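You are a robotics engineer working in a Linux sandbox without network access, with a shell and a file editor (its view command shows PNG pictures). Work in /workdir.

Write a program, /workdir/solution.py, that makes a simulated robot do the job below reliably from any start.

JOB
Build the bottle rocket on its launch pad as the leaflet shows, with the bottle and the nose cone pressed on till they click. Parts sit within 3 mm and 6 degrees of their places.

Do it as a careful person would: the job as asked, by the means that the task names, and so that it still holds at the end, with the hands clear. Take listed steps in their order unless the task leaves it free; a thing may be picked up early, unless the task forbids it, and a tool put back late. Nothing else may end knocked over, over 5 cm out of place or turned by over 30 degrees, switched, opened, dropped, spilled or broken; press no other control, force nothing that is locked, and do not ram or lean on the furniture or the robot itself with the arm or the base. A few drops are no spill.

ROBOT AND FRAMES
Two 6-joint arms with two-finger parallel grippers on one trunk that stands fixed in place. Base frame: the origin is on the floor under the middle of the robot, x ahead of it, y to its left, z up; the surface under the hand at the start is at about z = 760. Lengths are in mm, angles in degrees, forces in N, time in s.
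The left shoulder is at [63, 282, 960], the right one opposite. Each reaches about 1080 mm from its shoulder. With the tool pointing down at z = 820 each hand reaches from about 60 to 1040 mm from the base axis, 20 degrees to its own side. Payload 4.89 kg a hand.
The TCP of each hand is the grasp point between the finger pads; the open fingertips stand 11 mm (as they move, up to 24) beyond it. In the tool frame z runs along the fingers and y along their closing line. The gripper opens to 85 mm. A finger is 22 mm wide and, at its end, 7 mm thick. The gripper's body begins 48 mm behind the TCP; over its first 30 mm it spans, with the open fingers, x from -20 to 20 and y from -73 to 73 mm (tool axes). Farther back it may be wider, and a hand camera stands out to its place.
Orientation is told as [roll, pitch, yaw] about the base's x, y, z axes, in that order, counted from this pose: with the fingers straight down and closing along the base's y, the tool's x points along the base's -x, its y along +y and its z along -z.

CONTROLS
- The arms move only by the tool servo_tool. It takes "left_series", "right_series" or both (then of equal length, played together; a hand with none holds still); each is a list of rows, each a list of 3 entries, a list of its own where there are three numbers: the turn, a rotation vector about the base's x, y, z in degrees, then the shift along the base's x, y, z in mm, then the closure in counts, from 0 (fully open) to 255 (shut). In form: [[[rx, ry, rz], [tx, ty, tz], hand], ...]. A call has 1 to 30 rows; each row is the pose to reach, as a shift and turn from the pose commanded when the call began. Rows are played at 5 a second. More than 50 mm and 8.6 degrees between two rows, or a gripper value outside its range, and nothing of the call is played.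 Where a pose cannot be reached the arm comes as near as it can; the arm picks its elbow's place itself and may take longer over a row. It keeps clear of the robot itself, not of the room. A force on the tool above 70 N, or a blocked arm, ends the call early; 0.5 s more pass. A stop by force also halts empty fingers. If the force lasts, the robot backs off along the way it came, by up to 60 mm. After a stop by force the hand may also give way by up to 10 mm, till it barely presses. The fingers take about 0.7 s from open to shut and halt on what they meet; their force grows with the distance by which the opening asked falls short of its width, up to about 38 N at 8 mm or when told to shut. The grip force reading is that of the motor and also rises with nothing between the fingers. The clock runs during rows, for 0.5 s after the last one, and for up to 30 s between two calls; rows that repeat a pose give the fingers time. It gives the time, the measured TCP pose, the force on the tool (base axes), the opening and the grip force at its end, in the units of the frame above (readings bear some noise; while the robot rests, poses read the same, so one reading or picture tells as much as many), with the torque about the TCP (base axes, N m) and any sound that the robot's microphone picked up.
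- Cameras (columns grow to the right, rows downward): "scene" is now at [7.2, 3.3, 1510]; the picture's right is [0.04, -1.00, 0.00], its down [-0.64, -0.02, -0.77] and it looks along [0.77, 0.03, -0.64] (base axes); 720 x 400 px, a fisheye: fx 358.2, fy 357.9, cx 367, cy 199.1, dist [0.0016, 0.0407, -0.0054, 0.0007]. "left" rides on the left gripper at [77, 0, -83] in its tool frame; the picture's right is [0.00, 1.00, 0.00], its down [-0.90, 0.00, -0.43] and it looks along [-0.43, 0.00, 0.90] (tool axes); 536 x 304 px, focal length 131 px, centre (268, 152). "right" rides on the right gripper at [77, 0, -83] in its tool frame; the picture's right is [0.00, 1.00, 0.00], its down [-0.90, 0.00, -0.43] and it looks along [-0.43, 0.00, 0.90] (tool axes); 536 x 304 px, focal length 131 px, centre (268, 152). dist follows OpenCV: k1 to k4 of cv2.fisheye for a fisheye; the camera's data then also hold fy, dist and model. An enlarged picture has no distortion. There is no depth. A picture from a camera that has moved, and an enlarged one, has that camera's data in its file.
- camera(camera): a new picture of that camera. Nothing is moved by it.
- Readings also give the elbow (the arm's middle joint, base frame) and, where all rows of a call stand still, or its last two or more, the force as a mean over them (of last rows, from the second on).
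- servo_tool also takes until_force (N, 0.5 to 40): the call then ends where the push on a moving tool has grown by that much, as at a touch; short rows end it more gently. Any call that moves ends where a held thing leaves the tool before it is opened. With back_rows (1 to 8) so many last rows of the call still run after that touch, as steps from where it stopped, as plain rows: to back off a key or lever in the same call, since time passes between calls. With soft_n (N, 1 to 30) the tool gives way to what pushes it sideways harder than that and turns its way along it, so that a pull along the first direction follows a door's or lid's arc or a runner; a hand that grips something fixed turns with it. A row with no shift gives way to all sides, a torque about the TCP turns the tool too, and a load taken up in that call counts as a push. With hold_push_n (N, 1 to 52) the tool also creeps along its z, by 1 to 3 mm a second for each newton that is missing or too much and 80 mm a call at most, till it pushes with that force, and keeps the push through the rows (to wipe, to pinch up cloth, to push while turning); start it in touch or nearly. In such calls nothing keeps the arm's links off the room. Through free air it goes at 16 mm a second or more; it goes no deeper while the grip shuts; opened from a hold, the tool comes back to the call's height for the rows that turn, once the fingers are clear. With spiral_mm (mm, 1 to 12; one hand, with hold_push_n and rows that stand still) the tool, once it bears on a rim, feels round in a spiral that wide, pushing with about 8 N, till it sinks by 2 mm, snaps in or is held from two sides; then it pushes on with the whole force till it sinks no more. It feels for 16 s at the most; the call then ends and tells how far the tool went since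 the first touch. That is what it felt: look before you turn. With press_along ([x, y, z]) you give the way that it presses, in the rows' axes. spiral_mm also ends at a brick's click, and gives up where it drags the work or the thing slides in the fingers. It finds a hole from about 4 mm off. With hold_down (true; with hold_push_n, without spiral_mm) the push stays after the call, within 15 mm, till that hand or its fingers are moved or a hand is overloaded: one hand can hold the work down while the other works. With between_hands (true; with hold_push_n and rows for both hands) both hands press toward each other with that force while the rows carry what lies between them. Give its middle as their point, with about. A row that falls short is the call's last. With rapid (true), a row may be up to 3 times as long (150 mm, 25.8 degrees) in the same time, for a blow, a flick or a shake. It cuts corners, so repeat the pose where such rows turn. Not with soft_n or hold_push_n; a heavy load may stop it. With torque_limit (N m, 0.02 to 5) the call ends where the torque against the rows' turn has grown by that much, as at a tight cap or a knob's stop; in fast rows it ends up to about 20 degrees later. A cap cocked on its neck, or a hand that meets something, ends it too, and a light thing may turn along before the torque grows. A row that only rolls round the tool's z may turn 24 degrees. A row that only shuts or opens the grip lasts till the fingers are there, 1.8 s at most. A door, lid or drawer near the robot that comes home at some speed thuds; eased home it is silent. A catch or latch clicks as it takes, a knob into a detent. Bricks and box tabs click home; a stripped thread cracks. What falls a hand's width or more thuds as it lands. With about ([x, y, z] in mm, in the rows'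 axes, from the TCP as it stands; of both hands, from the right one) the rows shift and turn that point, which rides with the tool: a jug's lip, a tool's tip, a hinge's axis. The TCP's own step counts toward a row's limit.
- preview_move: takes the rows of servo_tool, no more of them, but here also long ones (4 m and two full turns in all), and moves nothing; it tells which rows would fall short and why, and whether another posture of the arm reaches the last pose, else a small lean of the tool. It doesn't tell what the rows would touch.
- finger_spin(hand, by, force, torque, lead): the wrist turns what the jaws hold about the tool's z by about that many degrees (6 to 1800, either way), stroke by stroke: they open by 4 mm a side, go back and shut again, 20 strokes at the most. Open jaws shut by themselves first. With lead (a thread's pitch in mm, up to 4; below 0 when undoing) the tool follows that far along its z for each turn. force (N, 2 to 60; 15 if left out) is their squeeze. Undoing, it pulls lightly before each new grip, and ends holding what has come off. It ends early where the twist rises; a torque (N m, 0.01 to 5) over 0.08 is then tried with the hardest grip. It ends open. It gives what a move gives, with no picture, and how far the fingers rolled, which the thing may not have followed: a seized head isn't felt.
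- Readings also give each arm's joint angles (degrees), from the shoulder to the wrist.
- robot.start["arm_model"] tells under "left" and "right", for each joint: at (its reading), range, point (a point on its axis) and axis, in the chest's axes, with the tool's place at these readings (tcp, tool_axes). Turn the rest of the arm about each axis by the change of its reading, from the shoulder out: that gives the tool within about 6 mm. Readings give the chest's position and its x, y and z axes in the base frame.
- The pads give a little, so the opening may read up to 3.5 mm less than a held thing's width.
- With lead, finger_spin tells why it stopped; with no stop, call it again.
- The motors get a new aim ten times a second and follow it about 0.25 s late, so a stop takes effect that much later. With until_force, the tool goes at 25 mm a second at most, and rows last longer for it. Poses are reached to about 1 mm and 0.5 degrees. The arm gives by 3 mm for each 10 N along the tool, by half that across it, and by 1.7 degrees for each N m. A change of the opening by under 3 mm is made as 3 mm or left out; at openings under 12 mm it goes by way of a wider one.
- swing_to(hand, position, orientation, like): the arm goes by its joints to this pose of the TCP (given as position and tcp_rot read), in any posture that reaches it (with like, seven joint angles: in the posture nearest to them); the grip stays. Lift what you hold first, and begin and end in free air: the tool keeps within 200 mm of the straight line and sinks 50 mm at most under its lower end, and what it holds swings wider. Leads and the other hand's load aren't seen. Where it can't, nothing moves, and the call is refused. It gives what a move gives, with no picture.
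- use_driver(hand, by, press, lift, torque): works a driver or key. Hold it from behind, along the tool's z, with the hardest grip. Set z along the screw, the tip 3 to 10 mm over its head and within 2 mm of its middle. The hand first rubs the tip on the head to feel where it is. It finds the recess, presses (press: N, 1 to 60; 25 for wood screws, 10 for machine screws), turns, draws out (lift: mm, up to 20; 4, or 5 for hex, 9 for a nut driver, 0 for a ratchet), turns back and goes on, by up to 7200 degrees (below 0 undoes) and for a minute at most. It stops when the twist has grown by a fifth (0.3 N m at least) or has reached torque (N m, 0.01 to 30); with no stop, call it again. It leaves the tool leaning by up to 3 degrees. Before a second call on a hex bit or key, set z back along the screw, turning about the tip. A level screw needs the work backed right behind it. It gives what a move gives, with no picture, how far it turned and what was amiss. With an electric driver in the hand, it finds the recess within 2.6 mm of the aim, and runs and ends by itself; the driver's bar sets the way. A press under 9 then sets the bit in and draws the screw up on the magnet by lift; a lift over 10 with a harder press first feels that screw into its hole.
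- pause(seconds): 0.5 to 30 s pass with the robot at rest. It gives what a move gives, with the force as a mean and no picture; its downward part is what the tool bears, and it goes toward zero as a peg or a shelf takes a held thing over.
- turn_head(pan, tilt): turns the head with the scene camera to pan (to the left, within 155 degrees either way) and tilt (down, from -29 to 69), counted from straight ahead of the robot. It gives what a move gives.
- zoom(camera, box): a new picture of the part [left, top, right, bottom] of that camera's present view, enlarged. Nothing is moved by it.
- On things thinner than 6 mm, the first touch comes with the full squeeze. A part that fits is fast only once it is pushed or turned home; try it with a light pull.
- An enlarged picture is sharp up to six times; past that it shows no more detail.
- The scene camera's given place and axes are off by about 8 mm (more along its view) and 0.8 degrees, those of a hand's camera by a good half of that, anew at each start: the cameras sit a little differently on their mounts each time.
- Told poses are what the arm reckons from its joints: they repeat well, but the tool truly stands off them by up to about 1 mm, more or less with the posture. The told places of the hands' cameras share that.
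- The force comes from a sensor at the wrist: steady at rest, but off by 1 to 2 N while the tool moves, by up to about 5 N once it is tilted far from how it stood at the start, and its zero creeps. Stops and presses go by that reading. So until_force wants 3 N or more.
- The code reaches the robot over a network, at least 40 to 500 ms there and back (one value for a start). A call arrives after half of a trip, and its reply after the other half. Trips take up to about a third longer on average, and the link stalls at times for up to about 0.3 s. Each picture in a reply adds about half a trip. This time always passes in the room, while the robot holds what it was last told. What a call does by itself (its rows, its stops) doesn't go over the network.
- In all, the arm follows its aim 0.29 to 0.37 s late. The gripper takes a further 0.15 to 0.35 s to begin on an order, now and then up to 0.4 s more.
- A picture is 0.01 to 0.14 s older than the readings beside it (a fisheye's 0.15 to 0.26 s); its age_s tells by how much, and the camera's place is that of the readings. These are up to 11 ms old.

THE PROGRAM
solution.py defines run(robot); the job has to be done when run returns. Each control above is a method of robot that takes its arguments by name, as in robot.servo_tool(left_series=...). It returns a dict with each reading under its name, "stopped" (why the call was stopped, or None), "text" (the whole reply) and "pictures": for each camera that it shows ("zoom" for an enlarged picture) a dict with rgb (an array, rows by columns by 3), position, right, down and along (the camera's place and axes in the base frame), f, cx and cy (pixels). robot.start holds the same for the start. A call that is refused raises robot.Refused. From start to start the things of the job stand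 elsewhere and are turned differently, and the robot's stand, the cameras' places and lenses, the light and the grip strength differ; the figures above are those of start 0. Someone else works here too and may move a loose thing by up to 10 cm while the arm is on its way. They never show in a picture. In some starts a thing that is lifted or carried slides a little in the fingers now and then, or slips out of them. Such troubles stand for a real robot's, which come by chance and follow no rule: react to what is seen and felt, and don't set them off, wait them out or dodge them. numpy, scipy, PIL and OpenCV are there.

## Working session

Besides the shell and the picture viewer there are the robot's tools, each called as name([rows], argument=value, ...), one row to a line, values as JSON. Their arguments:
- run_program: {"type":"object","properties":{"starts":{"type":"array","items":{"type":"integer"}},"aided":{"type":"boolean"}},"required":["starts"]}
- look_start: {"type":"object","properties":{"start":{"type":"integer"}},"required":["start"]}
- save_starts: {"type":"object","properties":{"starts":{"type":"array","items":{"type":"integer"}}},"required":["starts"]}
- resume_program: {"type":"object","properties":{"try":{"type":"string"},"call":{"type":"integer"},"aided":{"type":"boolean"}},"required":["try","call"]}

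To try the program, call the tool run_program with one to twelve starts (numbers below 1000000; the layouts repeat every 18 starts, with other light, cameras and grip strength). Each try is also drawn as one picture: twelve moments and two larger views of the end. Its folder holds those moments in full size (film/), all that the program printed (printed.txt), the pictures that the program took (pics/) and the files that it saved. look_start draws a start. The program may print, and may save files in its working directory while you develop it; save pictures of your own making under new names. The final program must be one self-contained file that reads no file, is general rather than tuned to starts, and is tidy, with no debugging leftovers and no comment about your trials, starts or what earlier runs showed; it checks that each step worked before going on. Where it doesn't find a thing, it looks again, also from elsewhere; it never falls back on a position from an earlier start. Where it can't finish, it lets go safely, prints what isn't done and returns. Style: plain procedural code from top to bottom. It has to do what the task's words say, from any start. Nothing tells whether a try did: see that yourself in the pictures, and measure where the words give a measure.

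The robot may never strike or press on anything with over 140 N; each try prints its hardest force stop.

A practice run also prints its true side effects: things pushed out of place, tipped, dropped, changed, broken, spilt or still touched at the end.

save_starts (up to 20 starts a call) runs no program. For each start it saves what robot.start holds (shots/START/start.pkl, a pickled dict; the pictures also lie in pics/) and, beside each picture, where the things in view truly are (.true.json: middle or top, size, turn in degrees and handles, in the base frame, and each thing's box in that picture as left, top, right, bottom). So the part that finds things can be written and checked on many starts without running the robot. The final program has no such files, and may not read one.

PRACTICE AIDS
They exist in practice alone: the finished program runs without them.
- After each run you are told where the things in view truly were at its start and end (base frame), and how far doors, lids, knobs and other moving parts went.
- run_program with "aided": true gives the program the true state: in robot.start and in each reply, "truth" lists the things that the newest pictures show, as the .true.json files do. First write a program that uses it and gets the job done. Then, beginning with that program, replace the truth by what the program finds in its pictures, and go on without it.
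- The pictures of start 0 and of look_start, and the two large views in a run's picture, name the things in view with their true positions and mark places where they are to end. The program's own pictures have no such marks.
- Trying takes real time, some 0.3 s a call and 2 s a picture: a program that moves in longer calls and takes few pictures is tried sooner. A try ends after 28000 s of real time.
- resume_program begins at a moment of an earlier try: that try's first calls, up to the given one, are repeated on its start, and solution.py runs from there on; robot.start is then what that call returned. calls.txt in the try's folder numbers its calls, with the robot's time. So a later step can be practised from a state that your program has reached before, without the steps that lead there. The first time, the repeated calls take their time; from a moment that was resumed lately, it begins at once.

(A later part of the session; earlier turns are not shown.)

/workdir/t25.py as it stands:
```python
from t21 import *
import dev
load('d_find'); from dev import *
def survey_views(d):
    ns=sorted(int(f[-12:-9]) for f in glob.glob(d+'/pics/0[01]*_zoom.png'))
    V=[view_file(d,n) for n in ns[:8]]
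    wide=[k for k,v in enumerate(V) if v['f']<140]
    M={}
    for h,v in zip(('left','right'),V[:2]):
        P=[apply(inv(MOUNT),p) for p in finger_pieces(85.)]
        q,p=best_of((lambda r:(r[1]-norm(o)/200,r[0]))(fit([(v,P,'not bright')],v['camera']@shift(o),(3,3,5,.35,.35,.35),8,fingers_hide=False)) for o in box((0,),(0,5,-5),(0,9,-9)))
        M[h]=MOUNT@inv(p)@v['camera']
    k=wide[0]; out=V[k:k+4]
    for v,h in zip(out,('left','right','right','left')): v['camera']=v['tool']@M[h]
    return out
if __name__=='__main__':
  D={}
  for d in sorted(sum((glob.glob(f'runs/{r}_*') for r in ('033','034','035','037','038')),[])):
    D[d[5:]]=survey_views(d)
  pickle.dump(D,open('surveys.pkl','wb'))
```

```bash
cd /workdir && cat src/a_head* src/d_find* && cat t28.py
```

```text
"""Build the bottle rocket: collar, two red fins, two yellow fins, bottle, nose cone.

Lengths are in mm, angles in degrees. A pose is a 4 x 4 matrix. Parts are found by
fitting the outlines of their models to the pictures of the hand cameras.
"""
import itertools

import cv2
import numpy as np
from scipy.spatial.distance import cdist
from scipy.spatial.transform import Rotation

X, Y, Z = np.eye(3)


# ---------------------------------------------------------------- poses

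def shift(x, y=0.0, z=0.0):
    pose = np.eye(4)
    pose[:3, 3] = x if np.ndim(x) else (x, y, z)
    return pose


def turn(axis, angle=1.0):
    pose = np.eye(4)
    pose[:3, :3] = Rotation.from_rotvec(np.asarray(axis, float) * angle, degrees=True).as_matrix()
    return pose


def inv(pose):
    return np.linalg.inv(pose)


def apply(pose, points):
    return np.asarray(points, float) @ pose[:3, :3].T + pose[:3, 3]


def rotvec(pose):
    return Rotation.from_matrix(pose[:3, :3]).as_rotvec(degrees=True)


def norm(v):
    return np.linalg.norm(v, axis=-1)


def heading(v):
    return np.degrees(np.arctan2(v[1], v[0]))


def angle_between(a, b):
    return np.degrees(np.arctan2(norm(np.cross(a, b)), np.dot(a, b)))


def swing(a, b):
    """The least turn that takes the direction a to b."""
    axis = np.cross(a, b)
    return turn(axis / max(norm(axis), 1e-9), angle_between(a, b))


def raised(pose, height):
    return shift(0, 0, height) @ pose


def best_of(options):
    """The option with the highest merit, which is its first entry; None if none is possible."""
    return max((option for option in options if option[0] > -np.inf), key=lambda option: option[0], default=None)


def pointing(yaw=0.0, lean=0.0):
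    """Tool turned by yaw, its fingers leaning from straight down toward that heading."""
    return turn(Z, yaw) @ turn(Y, 180.0 - lean)


# ---------------------------------------------------------------- finding things in a picture

SCENE = {}      # "mat": front x, right y, left y; "leaflet": foot x, right y, left y
LOOSE = {}      # name: poses of the parts that are still to be taken
BUILT = {}      # step: pose of the pad and of each part on it
LAST_SEEN = {}  # name: where such a part was last seen or felt
FIXTURES = {}   # balls over the fins' holders and over the boards near a fallen part
STANDING = (5, 5, 0.3, 0.05, 0.05, 8)    # how far an upright part may be off, along and about its axes
PATCH_AREAS = {"collar": (1200, 7000), "fin": (120, 6000), "cone": (1500, 15000), "bottle": (500, 15000)}


def kind_of(name):
    return "fin" if "fin" in name else name


def colour_of(name):
    return {"cone": "red", "bottle": "blue", "collar": "pale", "pad": "grey"}.get(name, name.split()[0])


def middle_of(name, pose):
    return apply(pose, {"pad": (0, 0, 35), "collar": (0, 0, 28), "fin": (18, 0, 28), "bottle": (0, 0, 92),
                        "cone": (0, 0, 34)}[kind_of(name)])


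def is_upright(pose):
    return angle_between(pose[:3, 2], Z) < 6


def known_parts():
    return [(name, pose) for name in LOOSE for pose in LOOSE[name]] + list(BUILT.items())


def layers_of(name, view, pose):
    """The outlines that the part shows in that view: convex pieces and their colour."""
    kind, eye = kind_of(name), apply(inv(pose), view["camera"][:3, 3])
    if kind == "bottle":
        rims = [z for z, way in zip(LABEL_ENDS, (-1, 1)) if (eye[2] - z) * way > 8]
        return [(LABEL, "blue")] + [([lathe((LABEL_RADIUS, z))], "not blue") for z in rims]
    if kind == "pad":
        return [(PAD, "grey"), (PEG_TOP, "white")]
    if kind == "collar" and eye[2] > 45 + 0.4 * norm(eye[:2]):
        return [(COLLAR_TOP, "white"), (COLLAR, "white"), (BORE, "not white")]
    if kind == "collar" and eye[2] < -0.8 * norm(eye[:2]):
        return [(COLLAR_FOOT, "white"), (COLLAR, "white"), (PEG_HOLE, "not white")]
    return [(SHAPES[kind], colour_of(name))]


def measure(views, name, pose, spread, reach=4.0, about=np.eye(4), above=-np.inf, narrowed=1.0):
    """Fit the part from a pose near the true one. Returns its pose and the share of its edges seen.

    The spread counts in the part's frame moved by about; along that frame's y it may be narrowed.
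    """
    layers = [(view, [apply(inv(about), piece) * (1, narrowed, 1) for piece in pieces], colour)
              for view in views for pieces, colour in layers_of(name, view, pose)]
    fitted, share = fit(layers, pose @ about, spread, reach, above)
    fitted = fitted @ inv(about)
    if name in ("pad", "bottle", "cone"):
        fitted = fitted @ turn(Z, -heading((inv(pose) @ fitted)[:3, 0]))
    return fitted, share


def measure_resting(view, name, pose, reach=4.0):
    """Fit a part that stands or lies loose. A holder may hide a fin's foot."""
    if is_upright(pose):
        return measure([view], name, pose, STANDING, reach, above=pose[2, 3] + 13 if "fin" in name else -np.inf)
    spread = (4, 4, 4, 6, 6, 6) if name == "bottle" else (4, 4, 0.7, 1, 1, 6)
    return measure([view], name, pose, spread, reach, inv(pose) @ shift(middle_of(name, pose)))


def behind_leaflet(points):
    """How far the points lie behind the plane of the leaflet, which leans back by 30 degrees."""
    return (np.asarray(points) - (SCENE["leaflet"][0], 0, TABLE)) @ (0.866, 0, -0.5)


def in_work_area(view, points):
    """Whether a part seen at these points could be a real one and not a drawing on the leaflet."""
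    x, y = points[..., 0], points[..., 1]
    front, right, left = SCENE["mat"]
    eye, depth = view["camera"][:3, 3], behind_leaflet(points)
    crossing = y + (eye[1] - y) * depth / np.maximum(depth - behind_leaflet(eye), 1)
    drawn = (depth > 0) & (crossing > SCENE["leaflet"][1] - 10) & (crossing < SCENE["leaflet"][2] + 10)
    bare = 350 * (x < front - 15)
    return (x > front - 350) & (x < front + 330) & (y > right - 60 - bare) & (y < left + 20 + bare) & ~drawn


def plan_view(view, height):
    """A 1 mm grid over the work area at that height, its pixels, and where the view covers it."""
    front, right, left = SCENE["mat"]
    xs, ys = np.arange(front - 300, front + 400), np.arange(right - 150, left + 150)
    grid = np.stack(np.broadcast_arrays(xs[:, None], ys, height), -1)
    pixels = project(view, grid)
    return grid, pixels, ((pixels > 0) & (pixels < np.array(view["rgb"].shape[1::-1]) - 1)).all(-1)


def ring_mean(image, inner, outer):
    r = np.hypot(*np.mgrid[-outer:outer + 1, -outer:outer + 1])
    kernel = ((r >= inner) & (r <= outer)).astype(np.float32)
    return cv2.filter2D(image, -1, kernel / kernel.sum())


def peaks(score, grid, least, count=3):
    score, found = score.copy(), []
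    while len(found) < count and score.max() > least:
        i, j = np.unravel_index(score.argmax(), score.shape)
        found.append((float(score[i, j]), grid[i, j]))
        score[max(i - 40, 0):i + 40, max(j - 40, 0):j + 40] = 0
    return found


def find_mat(views):
    points = []
    for view in views:
        pink = cv2.erode((hue(view, "pink") > 0.15).astype(np.uint8), np.ones((3, 3)))
        points.append(on_level(view, np.argwhere(pink)[:, ::-1], TABLE))
    points = np.vstack(points)
    points = points[norm(points[:, :2]) < 1400]
    if len(points) < 300:
        return None
    front = np.percentile(points[:, 0], 1)
    return (front, *np.percentile(points[points[:, 0] < front + 200, 1], (0.5, 99.5)))


def find_leaflet(views):
    """The foot of the leaflet: the longest straight edge at which the mat gives way to paper."""
    edge = mat = False
    front, right, left = SCENE["mat"]
    for view in views:
        grid, pixels, covered = plan_view(view, TABLE)
        covered &= (grid[..., 0] > front + 100) & (grid[..., 1] > right) & (grid[..., 1] < left)
        paper = covered & (sample(hue(view, "grey"), pixels) > -0.3) & (sample(tone(view, "white"), pixels) > 0.45)
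        pink = covered & (sample(hue(view, "pink"), pixels) > 0.15)
        edge |= paper[8:] & pink[:-8]
        mat |= pink
    length = np.convolve(edge.sum(1), np.ones(5) / 5, "same")
    if length.max() < 120:
        return None
    row = length.argmax() + 4
    ys, middle = grid[0, mat[row + 8], 1], np.median(grid[0, edge[row - 4], 1])
    return grid[row, 0, 0], max(ys[ys < middle], default=right), min(ys[ys > middle], default=left)


def spot_pad(view):
    grid, pixels, covered = plan_view(view, TABLE + DECK - 2)
    white = sample(tone(view, "white"), pixels)
    grey = ((sample(hue(view, "grey"), pixels) > -0.22) & (white > 0.25) & (white < 0.82) & covered).astype(np.float32)
    score = (ring_mean(grey, 0, 58) - ring_mean(grey, 66, 78)) * in_work_area(view, grid)
    return [(s, shift(p[0], p[1], TABLE)) for s, p in peaks(score, grid, 0.35)]


def spot_collar(view):
    found = []
    for level in (BOARD, TABLE):
        grid, pixels, covered = plan_view(view, level + 45)
        white = sample(tone(view, "white"), pixels) * covered
        around = np.maximum(ring_mean(white, 0, 11), ring_mean(white, 23, 34))
        score = (ring_mean(white, 16, 19) - around) * in_work_area(view, grid)
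        score *= ring_mean(covered.astype(np.float32), 0, 30) > 0.98
        for s, p in peaks(score, grid, 0.12):
            poses = [shift(p[0], p[1], level) @ turn(Z, a) for a in range(-45, 45, 5)]
            lit = [tone(view, "white")[silhouette(view, COLLAR_TOP, q) > 0].mean() for q in poses]
            found.append((s, poses[np.argmax(lit)]))
    return found


def resting_poses(kind):
    """How a part may stand or lie, with its middle over the origin."""
    if kind == "cone":
        return [shift(0, 0, BOARD), shift(0, 0, TABLE)]
    if kind == "fin":
        return [turn(Z, a) @ shift(-20, 0, BOARD) for a in range(0, 360, 10)]
    lying = shift(0, 0, BOARD + 24) @ turn(Y, 92) @ shift(0, 0, -np.mean(LABEL_ENDS))
    return [shift(0, 0, BOARD)] + [turn(Z, a) @ lying for a in range(0, 180, 10)]


def coloured_area(view, name, pose):
    """The pixels that show the part's colour if it is at that pose."""
    masks = [silhouette(view, pieces, pose) for pieces, _ in layers_of(name, view, pose)]
    return masks[0] & (sum(masks[1:]) == 0)


def colour_mask(view, name):
    colour = colour_of(name)
    if colour == "pale":
        mask = (tone(view, "colourless") > 0.18) & (tone(view, "white") > 0.4)
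    else:
        mask = hue(view, colour) > {"red": 0.42, "yellow": 0.55, "blue": 0.4}[colour]
    return (mask & (hue(view, "red") < 0.42) if colour == "yellow" else mask).astype(np.uint8)


def patches_in(view, name, mask):
    """The outlines of those patches of the mask whose size suits the part."""
    least, most = PATCH_AREAS[kind_of(name)]
    found = []
    for contour in cv2.findContours(mask, cv2.RETR_EXTERNAL, cv2.CHAIN_APPROX_NONE)[0]:
        area = cv2.contourArea(contour)
        depth = apply(inv(view["camera"]), on_level(view, contour[:, 0].mean(0), TABLE + 30))[2]
        if area > 15 and least < area * (depth / view["f"]) ** 2 < most:
            found.append(contour[:, 0])
    return found


def centroid(mask):
    moments = cv2.moments(mask, True)
    return np.array([moments["m10"], moments["m01"]]) / max(moments["m00"], 1)


def spot_coloured(view, name):
    """Match each patch of the part's colour with the part's silhouettes."""
    kind, mask, found = kind_of(name), colour_mask(view, name), []
    for contour in patches_in(view, name, mask):
        patch = cv2.drawContours(np.zeros_like(mask), [contour], 0, 1, -1)
        middle = centroid(patch)
        matches = []
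        for rest in resting_poses(kind):
            centre = middle_of(name, rest)
            seen_at = on_level(view, middle, centre[2])
            if in_work_area(view, seen_at):
                pose = shift(seen_at - centre) @ rest
                pose = shift(seen_at - on_level(view, centroid(coloured_area(view, name, pose)), centre[2])) @ pose
                model = coloured_area(view, name, pose)
                matches.append((np.count_nonzero(model & patch) / np.count_nonzero(model | patch), pose))
        found += [m for m in sorted(matches, key=lambda m: -m[0])[:3] if m[0] > 0.45]
    return found


def spot(view, name):
    """Rough poses at which the part may be, the likeliest first."""
    found = spot_pad(view) if name == "pad" else spot_collar(view) if name == "collar" else spot_coloured(view, name)
    return [pose for _, pose in sorted(found, key=lambda f: -f[0])]


def stars_point_up(view, pose):
    """From -1 to 1: whether the stars on the label point along z, as they do toward the bottle's base."""
    eye = apply(inv(pose), view["camera"][:3, 3])
    arcs, zs = np.meshgrid(np.arange(-30, 30, 0.4), np.arange(LABEL_ENDS[0] + 1, LABEL_ENDS[1] - 1, 0.4))
    a = np.arctan2(eye[1], eye[0]) + arcs / LABEL_RADIUS
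    skin = np.stack([LABEL_RADIUS * np.cos(a), LABEL_RADIUS * np.sin(a), zs], -1)
    blue = sample(hue(view, "blue"), project(view, apply(pose, skin)))
    count, labels, stats, _ = cv2.connectedComponentsWithStats((blue < 0.5 * np.median(blue)).astype(np.uint8))
    rim = set(np.r_[labels[0], labels[-1], labels[:, 0], labels[:, -1]])
    votes = []
    for k in set(range(1, count)) - rim:
        if 150 < stats[k, cv2.CC_STAT_AREA] < 900:
            star = (zs + 1j * arcs)[labels == k]
            star -= star.mean()
            votes.append((star ** 5).sum().real / (abs(star) ** 5).sum())
    return float(np.mean(votes)) if len(votes) >= 2 else 0.0


def recognise(view, name):
    """Exact poses of the parts of that name in a close view, the best fitting first."""
    found = []
    for pose in spot(view, name)[:9]:
        pose, share = measure_resting(view, name, pose, 6)
        pose, share = measure_resting(view, name, pose, 2)
        if name == "bottle" and not is_upright(pose):
            up = stars_point_up(view, pose)
            pose = pose if up > 0 else pose @ shift(0, 0, sum(LABEL_ENDS)) @ turn(X, 180)
            share *= abs(up) > 0.15
        found.append((share, pose))
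    best = []
    for share, pose in sorted(found, key=lambda f: -f[0]):
        if share > 0.5 and all(norm(middle_of(name, pose) - middle_of(name, q)) > 25 for q in best):
            best.append(pose)
    return best


def stray_patches(view, name):
    """Patches of the part's colour that neither a known part nor the leaflet accounts for."""
    mask = colour_mask(view, name)
    for other, pose in known_parts():
        if colour_of(other) == colour_of(name):
            mask &= 1 - area_of(view, SHAPES[kind_of(other)], pose, 2.5)
        elif (other, name) == ("pad", "collar"):
            deck, peg = (area_of(view, [piece], pose, 2.5) for piece in PAD)
            mask &= 1 - (peg | deck & (tone(view, "white") < 0.75))
    return [patch for patch in patches_in(view, name, mask)
            if in_work_area(view, on_level(view, patch.mean(0), TABLE + 10))]


def match_hulls(views, patches, name):
    """Rough poses, turned any way, at which the part's hull is most like its patch in each view."""
    sights = [(view["camera"][:3, 3], on_level(view, patch.mean(0), TABLE)) for view, patch in zip(views, patches)]
    across = [np.eye(3) - np.outer(b - a, b - a) / norm(b - a) ** 2 for a, b in sights]
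    centre = np.linalg.solve(sum(across), sum(m @ a for m, (a, _) in zip(across, sights)))
    middle = middle_of(name, np.eye(4))
    corners = np.vstack(SHAPES[kind_of(name)])[::5 if name == "cone" else 1] - middle
    turns = Rotation.random(5000, 0).as_matrix()
    points = centre + corners @ turns.transpose(0, 2, 1)
    ways = lathe((1, 0))[::2, :2]
    gaps = np.hstack([(patch @ ways.T).max(0) - (project(view, points) @ ways.T).max(1)
                      for view, patch in zip(views, patches)])
    rows = np.vstack([ways @ (project(view, centre + np.eye(3)) - project(view, centre)).T for view in views])
    offsets = gaps @ np.linalg.pinv(rows).T
    poses = []
    for k in np.argsort(abs(gaps - offsets @ rows.T).mean(1))[:24]:
        poses.append(shift(centre + offsets[k] - turns[k] @ middle))
        poses[-1][:3, :3] = turns[k]
    return poses


def lowest_point(name, pose):
    return apply(pose, np.vstack(SHAPES[kind_of(name)]))[:, 2].min()


def resting_near(name, pose):
    """Poses near this one at which the part rests on the table, a board or the pad's deck."""
    about = shift(middle_of(name, pose))
    for face in FOOTINGS[kind_of(name)]:
        normal = pose[:3, :3] @ face
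        if angle_between(normal, -Z) < 12:
            pose = about @ swing(normal, -Z) @ inv(about) @ pose
    lowest = lowest_point(name, pose)
    return [raised(pose, level - lowest) for level in (TABLE, BOARD, TABLE + DECK) if abs(level - lowest) < 10]


def measure_freely(views, name, pose):
    """Fit a part that may lie any way. Returns the fit's merit, in which upright counts as likelier, and the pose."""
    for reach in (6, 2):
        pose, share = measure(views, name, pose, (5, 5, 5, 15, 15, 15), reach, shift(middle_of(name, np.eye(4))))
    if share < 0.5 or lowest_point(name, pose) < TABLE - 10:
        return -np.inf, pose
    return share + 0.1 * pose[2, 2] * (name == "collar"), pose


def recognise_fallen(views, guesses, name):
    """The exact pose of a part that may lie any way, from two close views; or None."""
    best = best_of(measure_freely(views, name, pose) for pose in guesses)
    if best is None:
        return None
    if name == "collar":
        best = best_of([best, measure_freely(views, name, best[1] @ END_FOR_END)])
    options = []
    for bonus, pose in [(0, best[1])] + [(0.1, pose) for pose in resting_near(name, best[1])]:
        fits = [measure_resting(view, name, pose) for view in views]
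        options.append((bonus + np.mean([share for _, share in fits]), max(fits, key=lambda f: f[1])[0]))
    print("    rest", [round(float(o[0]), 2) for o in options])  # DEV
    return best_of(options)[1]


def boards_around(views, name, pose):
    """Balls over what covers the mat round a fallen part: that is at least as high as a board."""
    front, right, left = SCENE["mat"]
    points = box(range(-70, 71, 5), range(-70, 71, 5), [BOARD]) + middle_of(name, pose) * (1, 1, 0)
    covered = (points[:, 0] > front + 6) & (points[:, 1] > right + 6) & (points[:, 1] < left - 6)
    for view in views:
        bare = (hue(view, "pink") > 0.12) | area_of(view, SHAPES[kind_of(name)], pose, 3)
        covered &= sample(bare.astype(np.uint8), project(view, points)[None])[0] == 0
    return np.c_[points[covered] - 5 * Z, np.full(covered.sum(), 5.0)]


from t25 import *
import dev, multiprocessing as mp
load('d_find'); from dev import *
cv2.setNumThreads(1)
D=pickle.load(open('surveys.pkl','rb'))
KEYS=('rgb','f','centre','tool','camera','opening')
NAMES={'left':["pad","collar","red fin","yellow fin"],'right':["bottle","cone"]}
def cast(v,g):
    w={a:v[a] for a in KEYS}; w['rgb']=np.clip(v['rgb']*g,0,255).astype(np.uint8); return w
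def pipeline(V,C,G):
    V=[cast(v,G[h]) for v,h in zip(V,('left','right','right','left'))]
    SCENE.clear(); SCENE['mat']=find_mat(V[:2]); SCENE['leaflet']=SCENE['mat'] and find_leaflet(V[2:])
    if not SCENE['leaflet']: return dict(SCENE),[],[]
    rough=[(n,middle_of(n,p)) for h,v in(('right',V[2]),('left',V[3])) for n in NAMES[h] for p in spot(v,n)]
    fine=[]
    for h,c in C:
        c=cast(c,G[h]); fine+=[(n,middle_of(n,p),p) for n in NAMES[h] for p in recognise(c,n)]
    return dict(SCENE),rough,fine
def job(k):
    V=D[k]; d='runs/'+k; ns=sorted(int(f[-12:-9]) for f in glob.glob(d+'/pics/0[01]*_zoom.png')); C=[]
    for n in ns:
        v=view_file(d,n)
        for h,s in(('right',V[2]),('left',V[3])):
            if norm((v['tool']-s['tool'])[:3,3])<1 and v['f']>1.5*s['f']: v['camera']=s['camera']; C.append((h,v))
    one=np.ones(3); S0,R0,F0=pipeline(V,C,{'left':one,'right':one}); U=[]
    for n,m,p in F0:
        if not any(n==a and norm(m-b)<20 for a,b,_ in U): U.append((n,m,p))
    rng=np.random.default_rng(abs(hash(k[9:]+'')) % 1000 if 0 else int(k[9:])+int(k[:3])); msg=[] if len(U)==8 else [f'base{len(U)}']
    for t in range(4):
        G={h:np.exp(rng.normal(0,(.06,.03,.06))+rng.normal(0,.12)) for h in NAMES}; S,R,F=pipeline(V,C,G); e=[]
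        if not S.get('leaflet') or abs(np.subtract(S['leaflet'],S0['leaflet'])).max()>25 or abs(np.subtract(S['mat'],S0['mat'])).max()>25: e.append(f"scene{np.round(S['mat']) if S['mat'] else None}{np.round(S0['mat'])}{S['leaflet'] and np.round(S['leaflet'])}")
        else:
            for n,m,p in U:
                if not any(n==a and norm(m-b)<25 for a,b in R): e.append('wide-'+n)
                if not any(n==a and norm(m-b)<3 and p[:3,2]@q[:3,2]>.9 for a,b,q in F): e.append('close-'+n)
            e+=['false-'+a for a,b,q in F if not any(n==a and norm(m-b)<20 for n,m,_ in U)]
        if e: msg.append(f"{sorted(set(e))} L{G['left'].round(2)} R{G['right'].round(2)}")
    return k,msg
if __name__=='__main__':
    with mp.Pool(6) as P:
        for k,msg in P.map(job,[k for k in D if k[:3] in('035','037','038')]):
            for m in msg: print(k,m)
```

```bash
cd /workdir && cat src/e_arms* src/f_look*
```

```text
# ---------------------------------------------------------------- moving the arms

SIDE = {"left": 1, "right": -1}
OTHER = {"left": "right", "right": "left"}
READINGS = {}
CLOSURE = {"left": 0, "right": 0}
HELD = {}       # hand: name of the part and its pose in the tool frame
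AIM = {}        # hand: the commanded pose while the tool is kept from it
SOUNDS = []


def call(robot, control, **arguments):
    reply = getattr(robot, control)(**arguments)
    READINGS.update(reply)
    SOUNDS.extend(reply["heard"].split(", ") if reply.get("heard") else [])
    return reply


def tool_pose(hand):
    pose = shift(READINGS[hand + "_position"])
    pose[:3, :3] = Rotation.from_euler("xyz", READINGS[hand + "_tcp_rot"], degrees=True).as_matrix()
    return pose @ pointing()


def opening_of(hand):
    return READINGS[hand + "_grip_width"]


def arm_at(hand, pose):
    """For a tool pose: the reach that is left over, the last joint's angle, and balls round the wrist."""
    side, axis = SIDE[hand], pose[:3, 2]
    base = np.array([60, 420 * side, 960.0])
    wrist = pose[:3, 3] - 242 * axis - base
    pan = np.arctan2(wrist[1], wrist[0]) + side * np.arcsin(134 / max(norm(wrist[:2]), 134))
    across = np.array([-np.sin(pan), np.cos(pan), 0])
    link = np.cross(axis, across)
    knuckle = wrist - 100 * link / max(norm(link), 0.01)
    forearm = knuckle - across * (knuckle @ across)
    roll = -side * np.degrees(np.arctan2(link @ pose[:3, 1], -link @ pose[:3, 0]))
    spare = min(817.2 - norm(forearm), norm(forearm) - 280, 5 * (175 - abs(roll)), 200 * (norm(link) - 0.4))
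    return spare, roll, np.c_[base + [wrist, knuckle, forearm], (60, 65, 65)]


def obstacles(hand, without=None):
    """Balls over the other hand, the fixtures, and all parts but the one at that pose."""
    other = OTHER[hand]
    arm = np.vstack([balls_at(tool_pose(other), hand_balls(other)), arm_at(other, tool_pose(other))[2]])
    parts = [balls_at(pose, BALLS[kind_of(name)]) for name, pose in known_parts() if pose is not without]
    return np.vstack([arm + (0, 0, 0, 15), *FIXTURES.values(), *parts])


def hand_balls(hand):
    """Balls over the gripper and its load, with room for that to slide down."""
    balls = [gripper_balls(opening_of(hand))]
    if hand in HELD:
        name, held = HELD[hand]
        balls += [balls_at(held @ shift(0, 0, -slid), BALLS[kind_of(name)]) for slid in (0, 15, 30)]
    return np.vstack(balls)


def distance_to(*outside):
    """The distance from a block, given how far points lie outside each of its faces."""
    outside = np.stack(outside, -1)
    return norm(np.maximum(outside, 0)) + np.minimum(outside.max(-1), 0)


def room(hand, pose, balls, others):
    """The reach that is left over at a tool pose, and the least gap between the arm and the room.

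    The table beside the mat is taken up by other things, some of them clear. It is kept off,
    but for a little way in need.
    """
    spare, _, wrist = arm_at(hand, pose)
    balls = np.vstack([balls_at(pose, balls), wrist])
    x, y, z, radii = balls.T
    gaps = [z - np.where(radii > 15, BOARD, TABLE), (cdist(balls[:, :3], others[:, :3]) - others[:, 3]).min(1)]
    if SCENE.get("mat"):
        front, right, left = SCENE["mat"]
        beside = distance_to(front - 15 - x, np.minimum(y - right, left - y) + 22, z - TABLE - 110)
        gaps.append(np.maximum(beside, radii + (beside - radii) / 6))
    if SCENE.get("leaflet"):
        _, right, left = SCENE["leaflet"]
        gaps.append(distance_to(-behind_leaflet(balls[:, :3]), right - y, y - left, z - TABLE - 270))
    return spare, (np.min(gaps, 0) - radii).min()


def between(hand, a, b, step=30.0):
    """Poses along the straight way from a to b, turning so that the last joint stays in its range."""
    tilt = rotvec(swing(a[:3, 2], b[:3, 2]))
    shortest = heading((inv(turn(tilt) @ a) @ b)[:3, 0])
    for twist in (shortest, shortest - np.copysign(360, shortest)):
        count = int(np.ceil(max(norm(b[:3, 3] - a[:3, 3]) / step, np.hypot(norm(tilt), twist) / 7, 1)))
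        poses = []
        for part in np.arange(1, count + 1) / count:
            poses.append(turn(tilt, part) @ a @ turn(Z, twist * part))
            poses[-1][:3, 3] = a[:3, 3] + (b[:3, 3] - a[:3, 3]) * part
        if abs(np.diff([arm_at(hand, pose)[1] for pose in [a] + poses])).max() < 180:
            break
    return poses


def play(robot, hand, poses, **options):
    """Take the tool through the poses and let it settle. Returns why it stopped early, or None."""
    poses, stopped = list(poses) + poses[-1:], None
    while poses and not stopped:
        here = AIM.pop(hand, tool_pose(hand))
        count = next((k for k, pose in enumerate(poses[:30]) if k and norm(rotvec(pose @ inv(here))) > 165), 30)
        rows = [[rotvec(pose @ inv(here)).tolist(), (pose[:3, 3] - here[:3, 3]).tolist(), CLOSURE[hand]]
                for pose in poses[:count]]
        stopped = call(robot, "servo_tool", **{hand + "_series": rows}, **options)["stopped"]
        if not stopped and "until_force" in options and norm((poses[:count][-1] - tool_pose(hand))[:3, 3]) > 2:
            AIM[hand] = poses[:count][-1]
        poses = poses[count:]
    if stopped and "left the tool" in stopped:
        call(robot, "pause", seconds=1.5)
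    return stopped


def move(robot, hand, goal, step=30.0, **options):
    return play(robot, hand, between(hand, tool_pose(hand), goal, step), **options)


def closure_for(opening):
    return int(np.clip((85.3 - opening) / 0.3345, 0, 255))


def set_opening(robot, hand, opening):
    closure = closure_for(opening)
    if closure != CLOSURE[hand]:
        CLOSURE[hand] = closure
        play(robot, hand, [tool_pose(hand)] * 4)


def within_reach(hand, pose):
    """The pose, drawn in toward the shoulder till the arm reaches it."""
    inward = np.array([60 - pose[0, 3], 420 * SIDE[hand] - pose[1, 3], 0])
    poses = [shift(inward / norm(inward) * distance) @ pose for distance in range(0, 200, 5)]
    return next((p for p in poses if arm_at(hand, p)[0] > 4), pose)


def travel(robot, hand, goal):
    """Go to the goal by the lowest way that keeps clear. Returns why it stopped early, or None."""
    start, balls, others = tool_pose(hand), hand_balls(hand), obstacles(hand)
    ends = [room(hand, pose, balls, others)[1] for pose in (start, goal)]
    routes = [[]]
    for height, back in itertools.product((0, 30, 70, 120, 180), (0, 70, 160)):
        top = max(start[2, 3], goal[2, 3]) + height
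        over_start, first, last, over_goal = (
            within_reach(hand, shift(-distance, 0, top - pose[2, 3]) @ pose)
            for pose, distance in ((start, 0), (start, back), (goal, back), (goal, 0)))
        routes += [[first], [last], [first, last]]
        if back:
            routes.append([over_start, first, last, over_goal])
    routes.sort(key=lambda route: norm(np.diff([p[:3, 3] for p in [start, *route, goal]], axis=0)).sum())
    best, best_slack = None, -np.inf
    for route in routes:
        legs = list(zip([start] + route, route + [goal]))
        slack = 0.0
        for pose in (pose for a, b in legs for pose in between(hand, a, b, 12)):
            spare, gap = room(hand, pose, balls, others)
            wanted = min(20, *(end - 2 + 0.2 * norm(pose[:3, 3] - p[:3, 3]) for end, p in zip(ends, (start, goal))))
            slack = min(slack, spare, gap - wanted)
            if slack <= best_slack:
                break
        if slack > best_slack:
            best, best_slack = legs, slack
        if slack == 0:
            break
    if best_slack < -18:
        return "no clear way"
    return play(robot, hand, [pose for a, b in best for pose in between(hand, a, b)])


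def park(robot, hand, lean=0.0):
    home = shift(520, 330 * SIDE[hand], 1000 + 2 * lean) @ pointing(0, lean)
    if norm(home[:3, 3] - tool_pose(hand)[:3, 3]) > 5:
        travel(robot, hand, home)


# ---------------------------------------------------------------- looking

MOUNTS = {"left": MOUNT, "right": MOUNT}


def view_of(hand, picture):
    tool = shift(READINGS[hand + "_position"])
    axes = np.c_[picture["right"], picture["down"], picture["along"]]
    tool[:3, :3] = Rotation.from_matrix(axes).as_matrix() @ MOUNT[:3, :3].T
    return {"rgb": picture["rgb"], "f": picture["f"], "centre": np.array([picture["cx"], picture["cy"]]) - 0.5,
            "tool": tool, "camera": tool @ MOUNTS[hand], "opening": opening_of(hand)}


def look(robot, hand, point, span):
    """An enlarged picture about the point, which shows that many mm of its surroundings."""
    whole = view_of(hand, robot.start["pictures"][hand])
    whole["camera"] = tool_pose(hand) @ MOUNTS[hand]
    size = np.array(whole["rgb"].shape[1::-1], float)
    depth = apply(inv(whole["camera"]), point)[2]
    half = size / 2 / np.clip(size[1] * depth / whole["f"] / span, 1, 6)
    middle = np.clip(project(whole, point), half, size - half)
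    box = np.r_[np.maximum(middle - half, 0), np.minimum(middle + half, size)]
    return view_of(hand, call(robot, "zoom", camera=hand, box=box.tolist())["pictures"]["zoom"])


def calibrate(robot, hand, lean):
    """Find how the camera sits on its mount from a picture of the open fingers."""
    park(robot, hand, lean)
    set_opening(robot, hand, 85)
    view = look(robot, hand, apply(tool_pose(hand), (5, 0, 0)), 77)
    fingers = [apply(inv(MOUNT), piece) for piece in finger_pieces(view["opening"])]
    options = []
    for offset in box((0, -5, 5), (0, -5, 5), (0, -9, 9)):
        fitted, share = fit([(view, fingers, "not bright")], view["camera"] @ shift(offset),
                            (3, 3, 5, 0.35, 0.35, 0.35), 8, fingers_hide=False)
        options.append((share - norm(offset) / 200, fitted))
    share, fitted = best_of(options)
    if share > 0.6:
        MOUNTS[hand] = MOUNT @ inv(fitted) @ view["camera"]
    return share > 0.6


def go_to_see(robot, hand, point, distance, yaw=0.0, tilt=20.0):
    """Bring the camera that far from the point, looking as nearly as it can along that yaw and tilt."""
    balls, others, options = hand_balls(hand), obstacles(hand), []
    for turned, tilted, off_axis, farther in itertools.product(
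            (0, -25, 25, -50, 50), (0, -12, 12, 24, 36), (5, 15, 25), (0, 40, 90)):
        sight = pointing(yaw + turned, tilt + tilted)[:3, 2]
        pose = pointing(yaw + turned, tilt + tilted - off_axis)
        pose[:3, 3] = point - sight * (distance + farther) - apply(pose, MOUNT[:3, 3])
        options.append((abs(turned) / 2 + abs(tilted) + off_axis / 3 + farther / 4, pose))
    for _, pose in sorted(options, key=lambda option: option[0]):
        spare, gap = room(hand, pose, balls, others)
        if spare > 15 and gap > 25 and not travel(robot, hand, pose):
            return True
    return False


def on_mat(across):
    """The point of the mat at that share of its width from the right."""
    front, right, left = SCENE["mat"]
    return np.array([front + 85, right + across * (left - right), BOARD])


def survey(robot, hand, point, yaw=0.0):
    """A wide view about the point."""
    go_to_see(robot, hand, point, 350, yaw, 20)
    return look(robot, hand, point, 500)


def is_known(name, pose):
    return any(kind_of(name) == kind_of(other) and norm(middle_of(name, pose) - middle_of(name, place)) < 22
               for other, place in known_parts())


def missing(name):
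    """How many parts of that name are not accounted for."""
    return (2 if "fin" in name else 1) - sum(other.startswith(name) for other, _ in known_parts())


def forget(name, pose):
    LAST_SEEN[name] = middle_of(name, pose)
    LOOSE[name] = [other for other in LOOSE[name] if other is not pose]


def scan(robot, hand, wide, names):
    """Enlarge what looks like these parts in the wide view, and note where they are."""
    close_views = []
    for name in names:
        for rough in spot(wide, name):
            if not missing(name) or is_known(name, rough):
                continue
            middle = middle_of(name, rough)
            view = next((v for point, v in close_views if norm(point - middle) < 45), None)
            if view is None:
                view = look(robot, hand, middle, 150 if "fin" in name else 170)
                close_views.append((middle, view))
            for pose in recognise(view, name):
                if missing(name) and not is_known(name, pose):
                    LOOSE.setdefault(name, []).append(pose)


def see_again(robot, hand, name, pose):
    """The part's pose from a close picture, or None if it is no longer there."""
    seen, share = measure_resting(look(robot, hand, middle_of(name, pose), 120), name, pose)
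    unmoved = norm(middle_of(name, seen) - middle_of(name, pose)) < 1.5
    return seen if share > (0.35 if unmoved else 0.55) else None


def check_loose_parts(robot, hand, point):
    """What went wrong near the point may have moved other parts too; these then count as missing."""
    for name, pose in known_parts():
        if name in LOOSE and norm(middle_of(name, pose) - point) < 220 and see_again(robot, hand, name, pose) is None:
            forget(name, pose)


def examine(robot, hand, name, point, yaw, guesses=()):
    """Look from two sides for the part near that point, and note its pose if it is there."""
    views, patches, guesses = [], [], list(guesses)
    for turned in (-45, 45):
        go_to_see(robot, hand, point, 210, yaw + turned, 22)
        view = look(robot, hand, point, 140)
        near = [patch for patch in stray_patches(view, name)
                if norm(on_level(view, patch.mean(0), point[2]) - point) < 45]
        views.append(view)
        patches += sorted(near, key=cv2.contourArea)[-1:]
        if name == "collar":
            guesses += [pose @ flip for pose in spot(view, name) for flip in (np.eye(4), END_FOR_END)]
        if not (patches or guesses):
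            return
    if norm(views[0]["camera"][:3, 3] - views[1]["camera"][:3, 3]) < 40:
        return
    if len(patches) == 2 and name != "bottle":
        guesses += match_hulls(views, patches, name)
    pose = recognise_fallen(views, guesses, name)
    if pose is not None and not is_known(name, pose):
        LOOSE.setdefault(name, []).append(pose)
        FIXTURES["boards"] = boards_around(views, name, pose)


def examine_candidates(robot, hand, wide, name, yaw):
    """Examine what looks like such a part in the wide view, beginning where one was last seen."""
    points = [on_level(wide, patch.mean(0), TABLE + 20) for patch in stray_patches(wide, name)]
    points += [middle_of(name, pose) for pose in spot(wide, name)[:1] if name == "collar"]
    for point in sorted(points, key=lambda p: norm(p - LAST_SEEN.get(name, p))):
        if missing(name):
            examine(robot, hand, name, point, yaw)


def search(robot, hand, wanted):
    """Look from one place after another till all parts of that name are found, and note others on the way."""
    side = SIDE[hand]
    own, far = on_mat(0.5 + 0.2 * side), on_mat(0.5 - 0.2 * side)
    lost_at = np.r_[LAST_SEEN.get(wanted, own)[:2], BOARD]
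    places = ((hand, lost_at, 0), (hand, own, 30), (hand, on_mat(0.5) - 220 * X, 0), (OTHER[hand], far, 0),
              ("left", on_mat(1.1) - 220 * X, 0), ("right", on_mat(-0.1) - 220 * X, 0),
              (hand, on_mat(0.5), -30), (OTHER[hand], lost_at, 30))
    for k, (seeker, middle, yaw) in enumerate(places):
        if not missing(wanted):
            break
        park(robot, OTHER[seeker])
        set_opening(robot, seeker, 85)
        wide = survey(robot, seeker, middle, yaw * side)
        if k == 0:
            check_loose_parts(robot, seeker, middle)
        if missing("bottle"):
            scan(robot, seeker, wide, ["bottle"])
        for name in filter(missing, ("cone", "red fin", "yellow fin", "collar")):
            examine_candidates(robot, seeker, wide, name, yaw * side / 2)


def find_pad(robot, hand):
    """Find the launch pad; what is built on it has gone with it."""
    for across, yaw in ((0.5, 0), (0.5, -30 * SIDE[hand]), (0.5 + 0.2 * SIDE[hand], 20 * SIDE[hand])):
        wide = survey(robot, hand, on_mat(across), yaw)
        for rough in spot(wide, "pad"):
            for pose in recognise(look(robot, hand, middle_of("pad", rough), 170), "pad")[:1]:
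                moved = shift(*(pose - BUILT.setdefault("pad", pose))[:2, 3])
                BUILT.update({name: moved @ place for name, place in BUILT.items()})
                return True
    return False


def overview(robot, hand, lean):
    """All that the hand's camera sees from over the table's front."""
    park(robot, hand, lean)
    return look(robot, hand, apply(tool_pose(hand), (0, 0, 100)), 1000)


def get_bearings(robot):
    """Calibrate the hand cameras, then find the mat, the leaflet and the parts."""
    for hand in SIDE:
        if not any(calibrate(robot, hand, lean) for lean in (0, -20, 25)):
            print(f"The {hand} camera could not be calibrated.")
    for lean in (0, 25):
        SCENE["mat"] = SCENE.get("mat") or find_mat([overview(robot, hand, lean) for hand in SIDE])
    for across, yaw in ((0.24, 0), (0.3, -20)):
        if SCENE["mat"] and not SCENE.get("leaflet"):
            views = {hand: survey(robot, hand, on_mat(0.5 + across * SIDE[hand]), yaw * SIDE[hand])
                     for hand in ("right", "left")}
            SCENE["leaflet"] = find_leaflet(views.values())
    if not SCENE.get("leaflet"):
        return False
    scan(robot, "left", views["left"], ["pad", "collar", "red fin", "yellow fin"])
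    scan(robot, "right", views["right"], ["bottle", "cone"])
    for k, pose in enumerate(LOOSE.get("red fin", []) + LOOSE.get("yellow fin", [])):
        FIXTURES[f"holder {k}"] = balls_at(pose, BALLS["holder"])
    park(robot, "right")
    if "pad" in LOOSE:
        BUILT["pad"] = LOOSE.pop("pad")[0]
    return "pad" in BUILT or find_pad(robot, "left")
```

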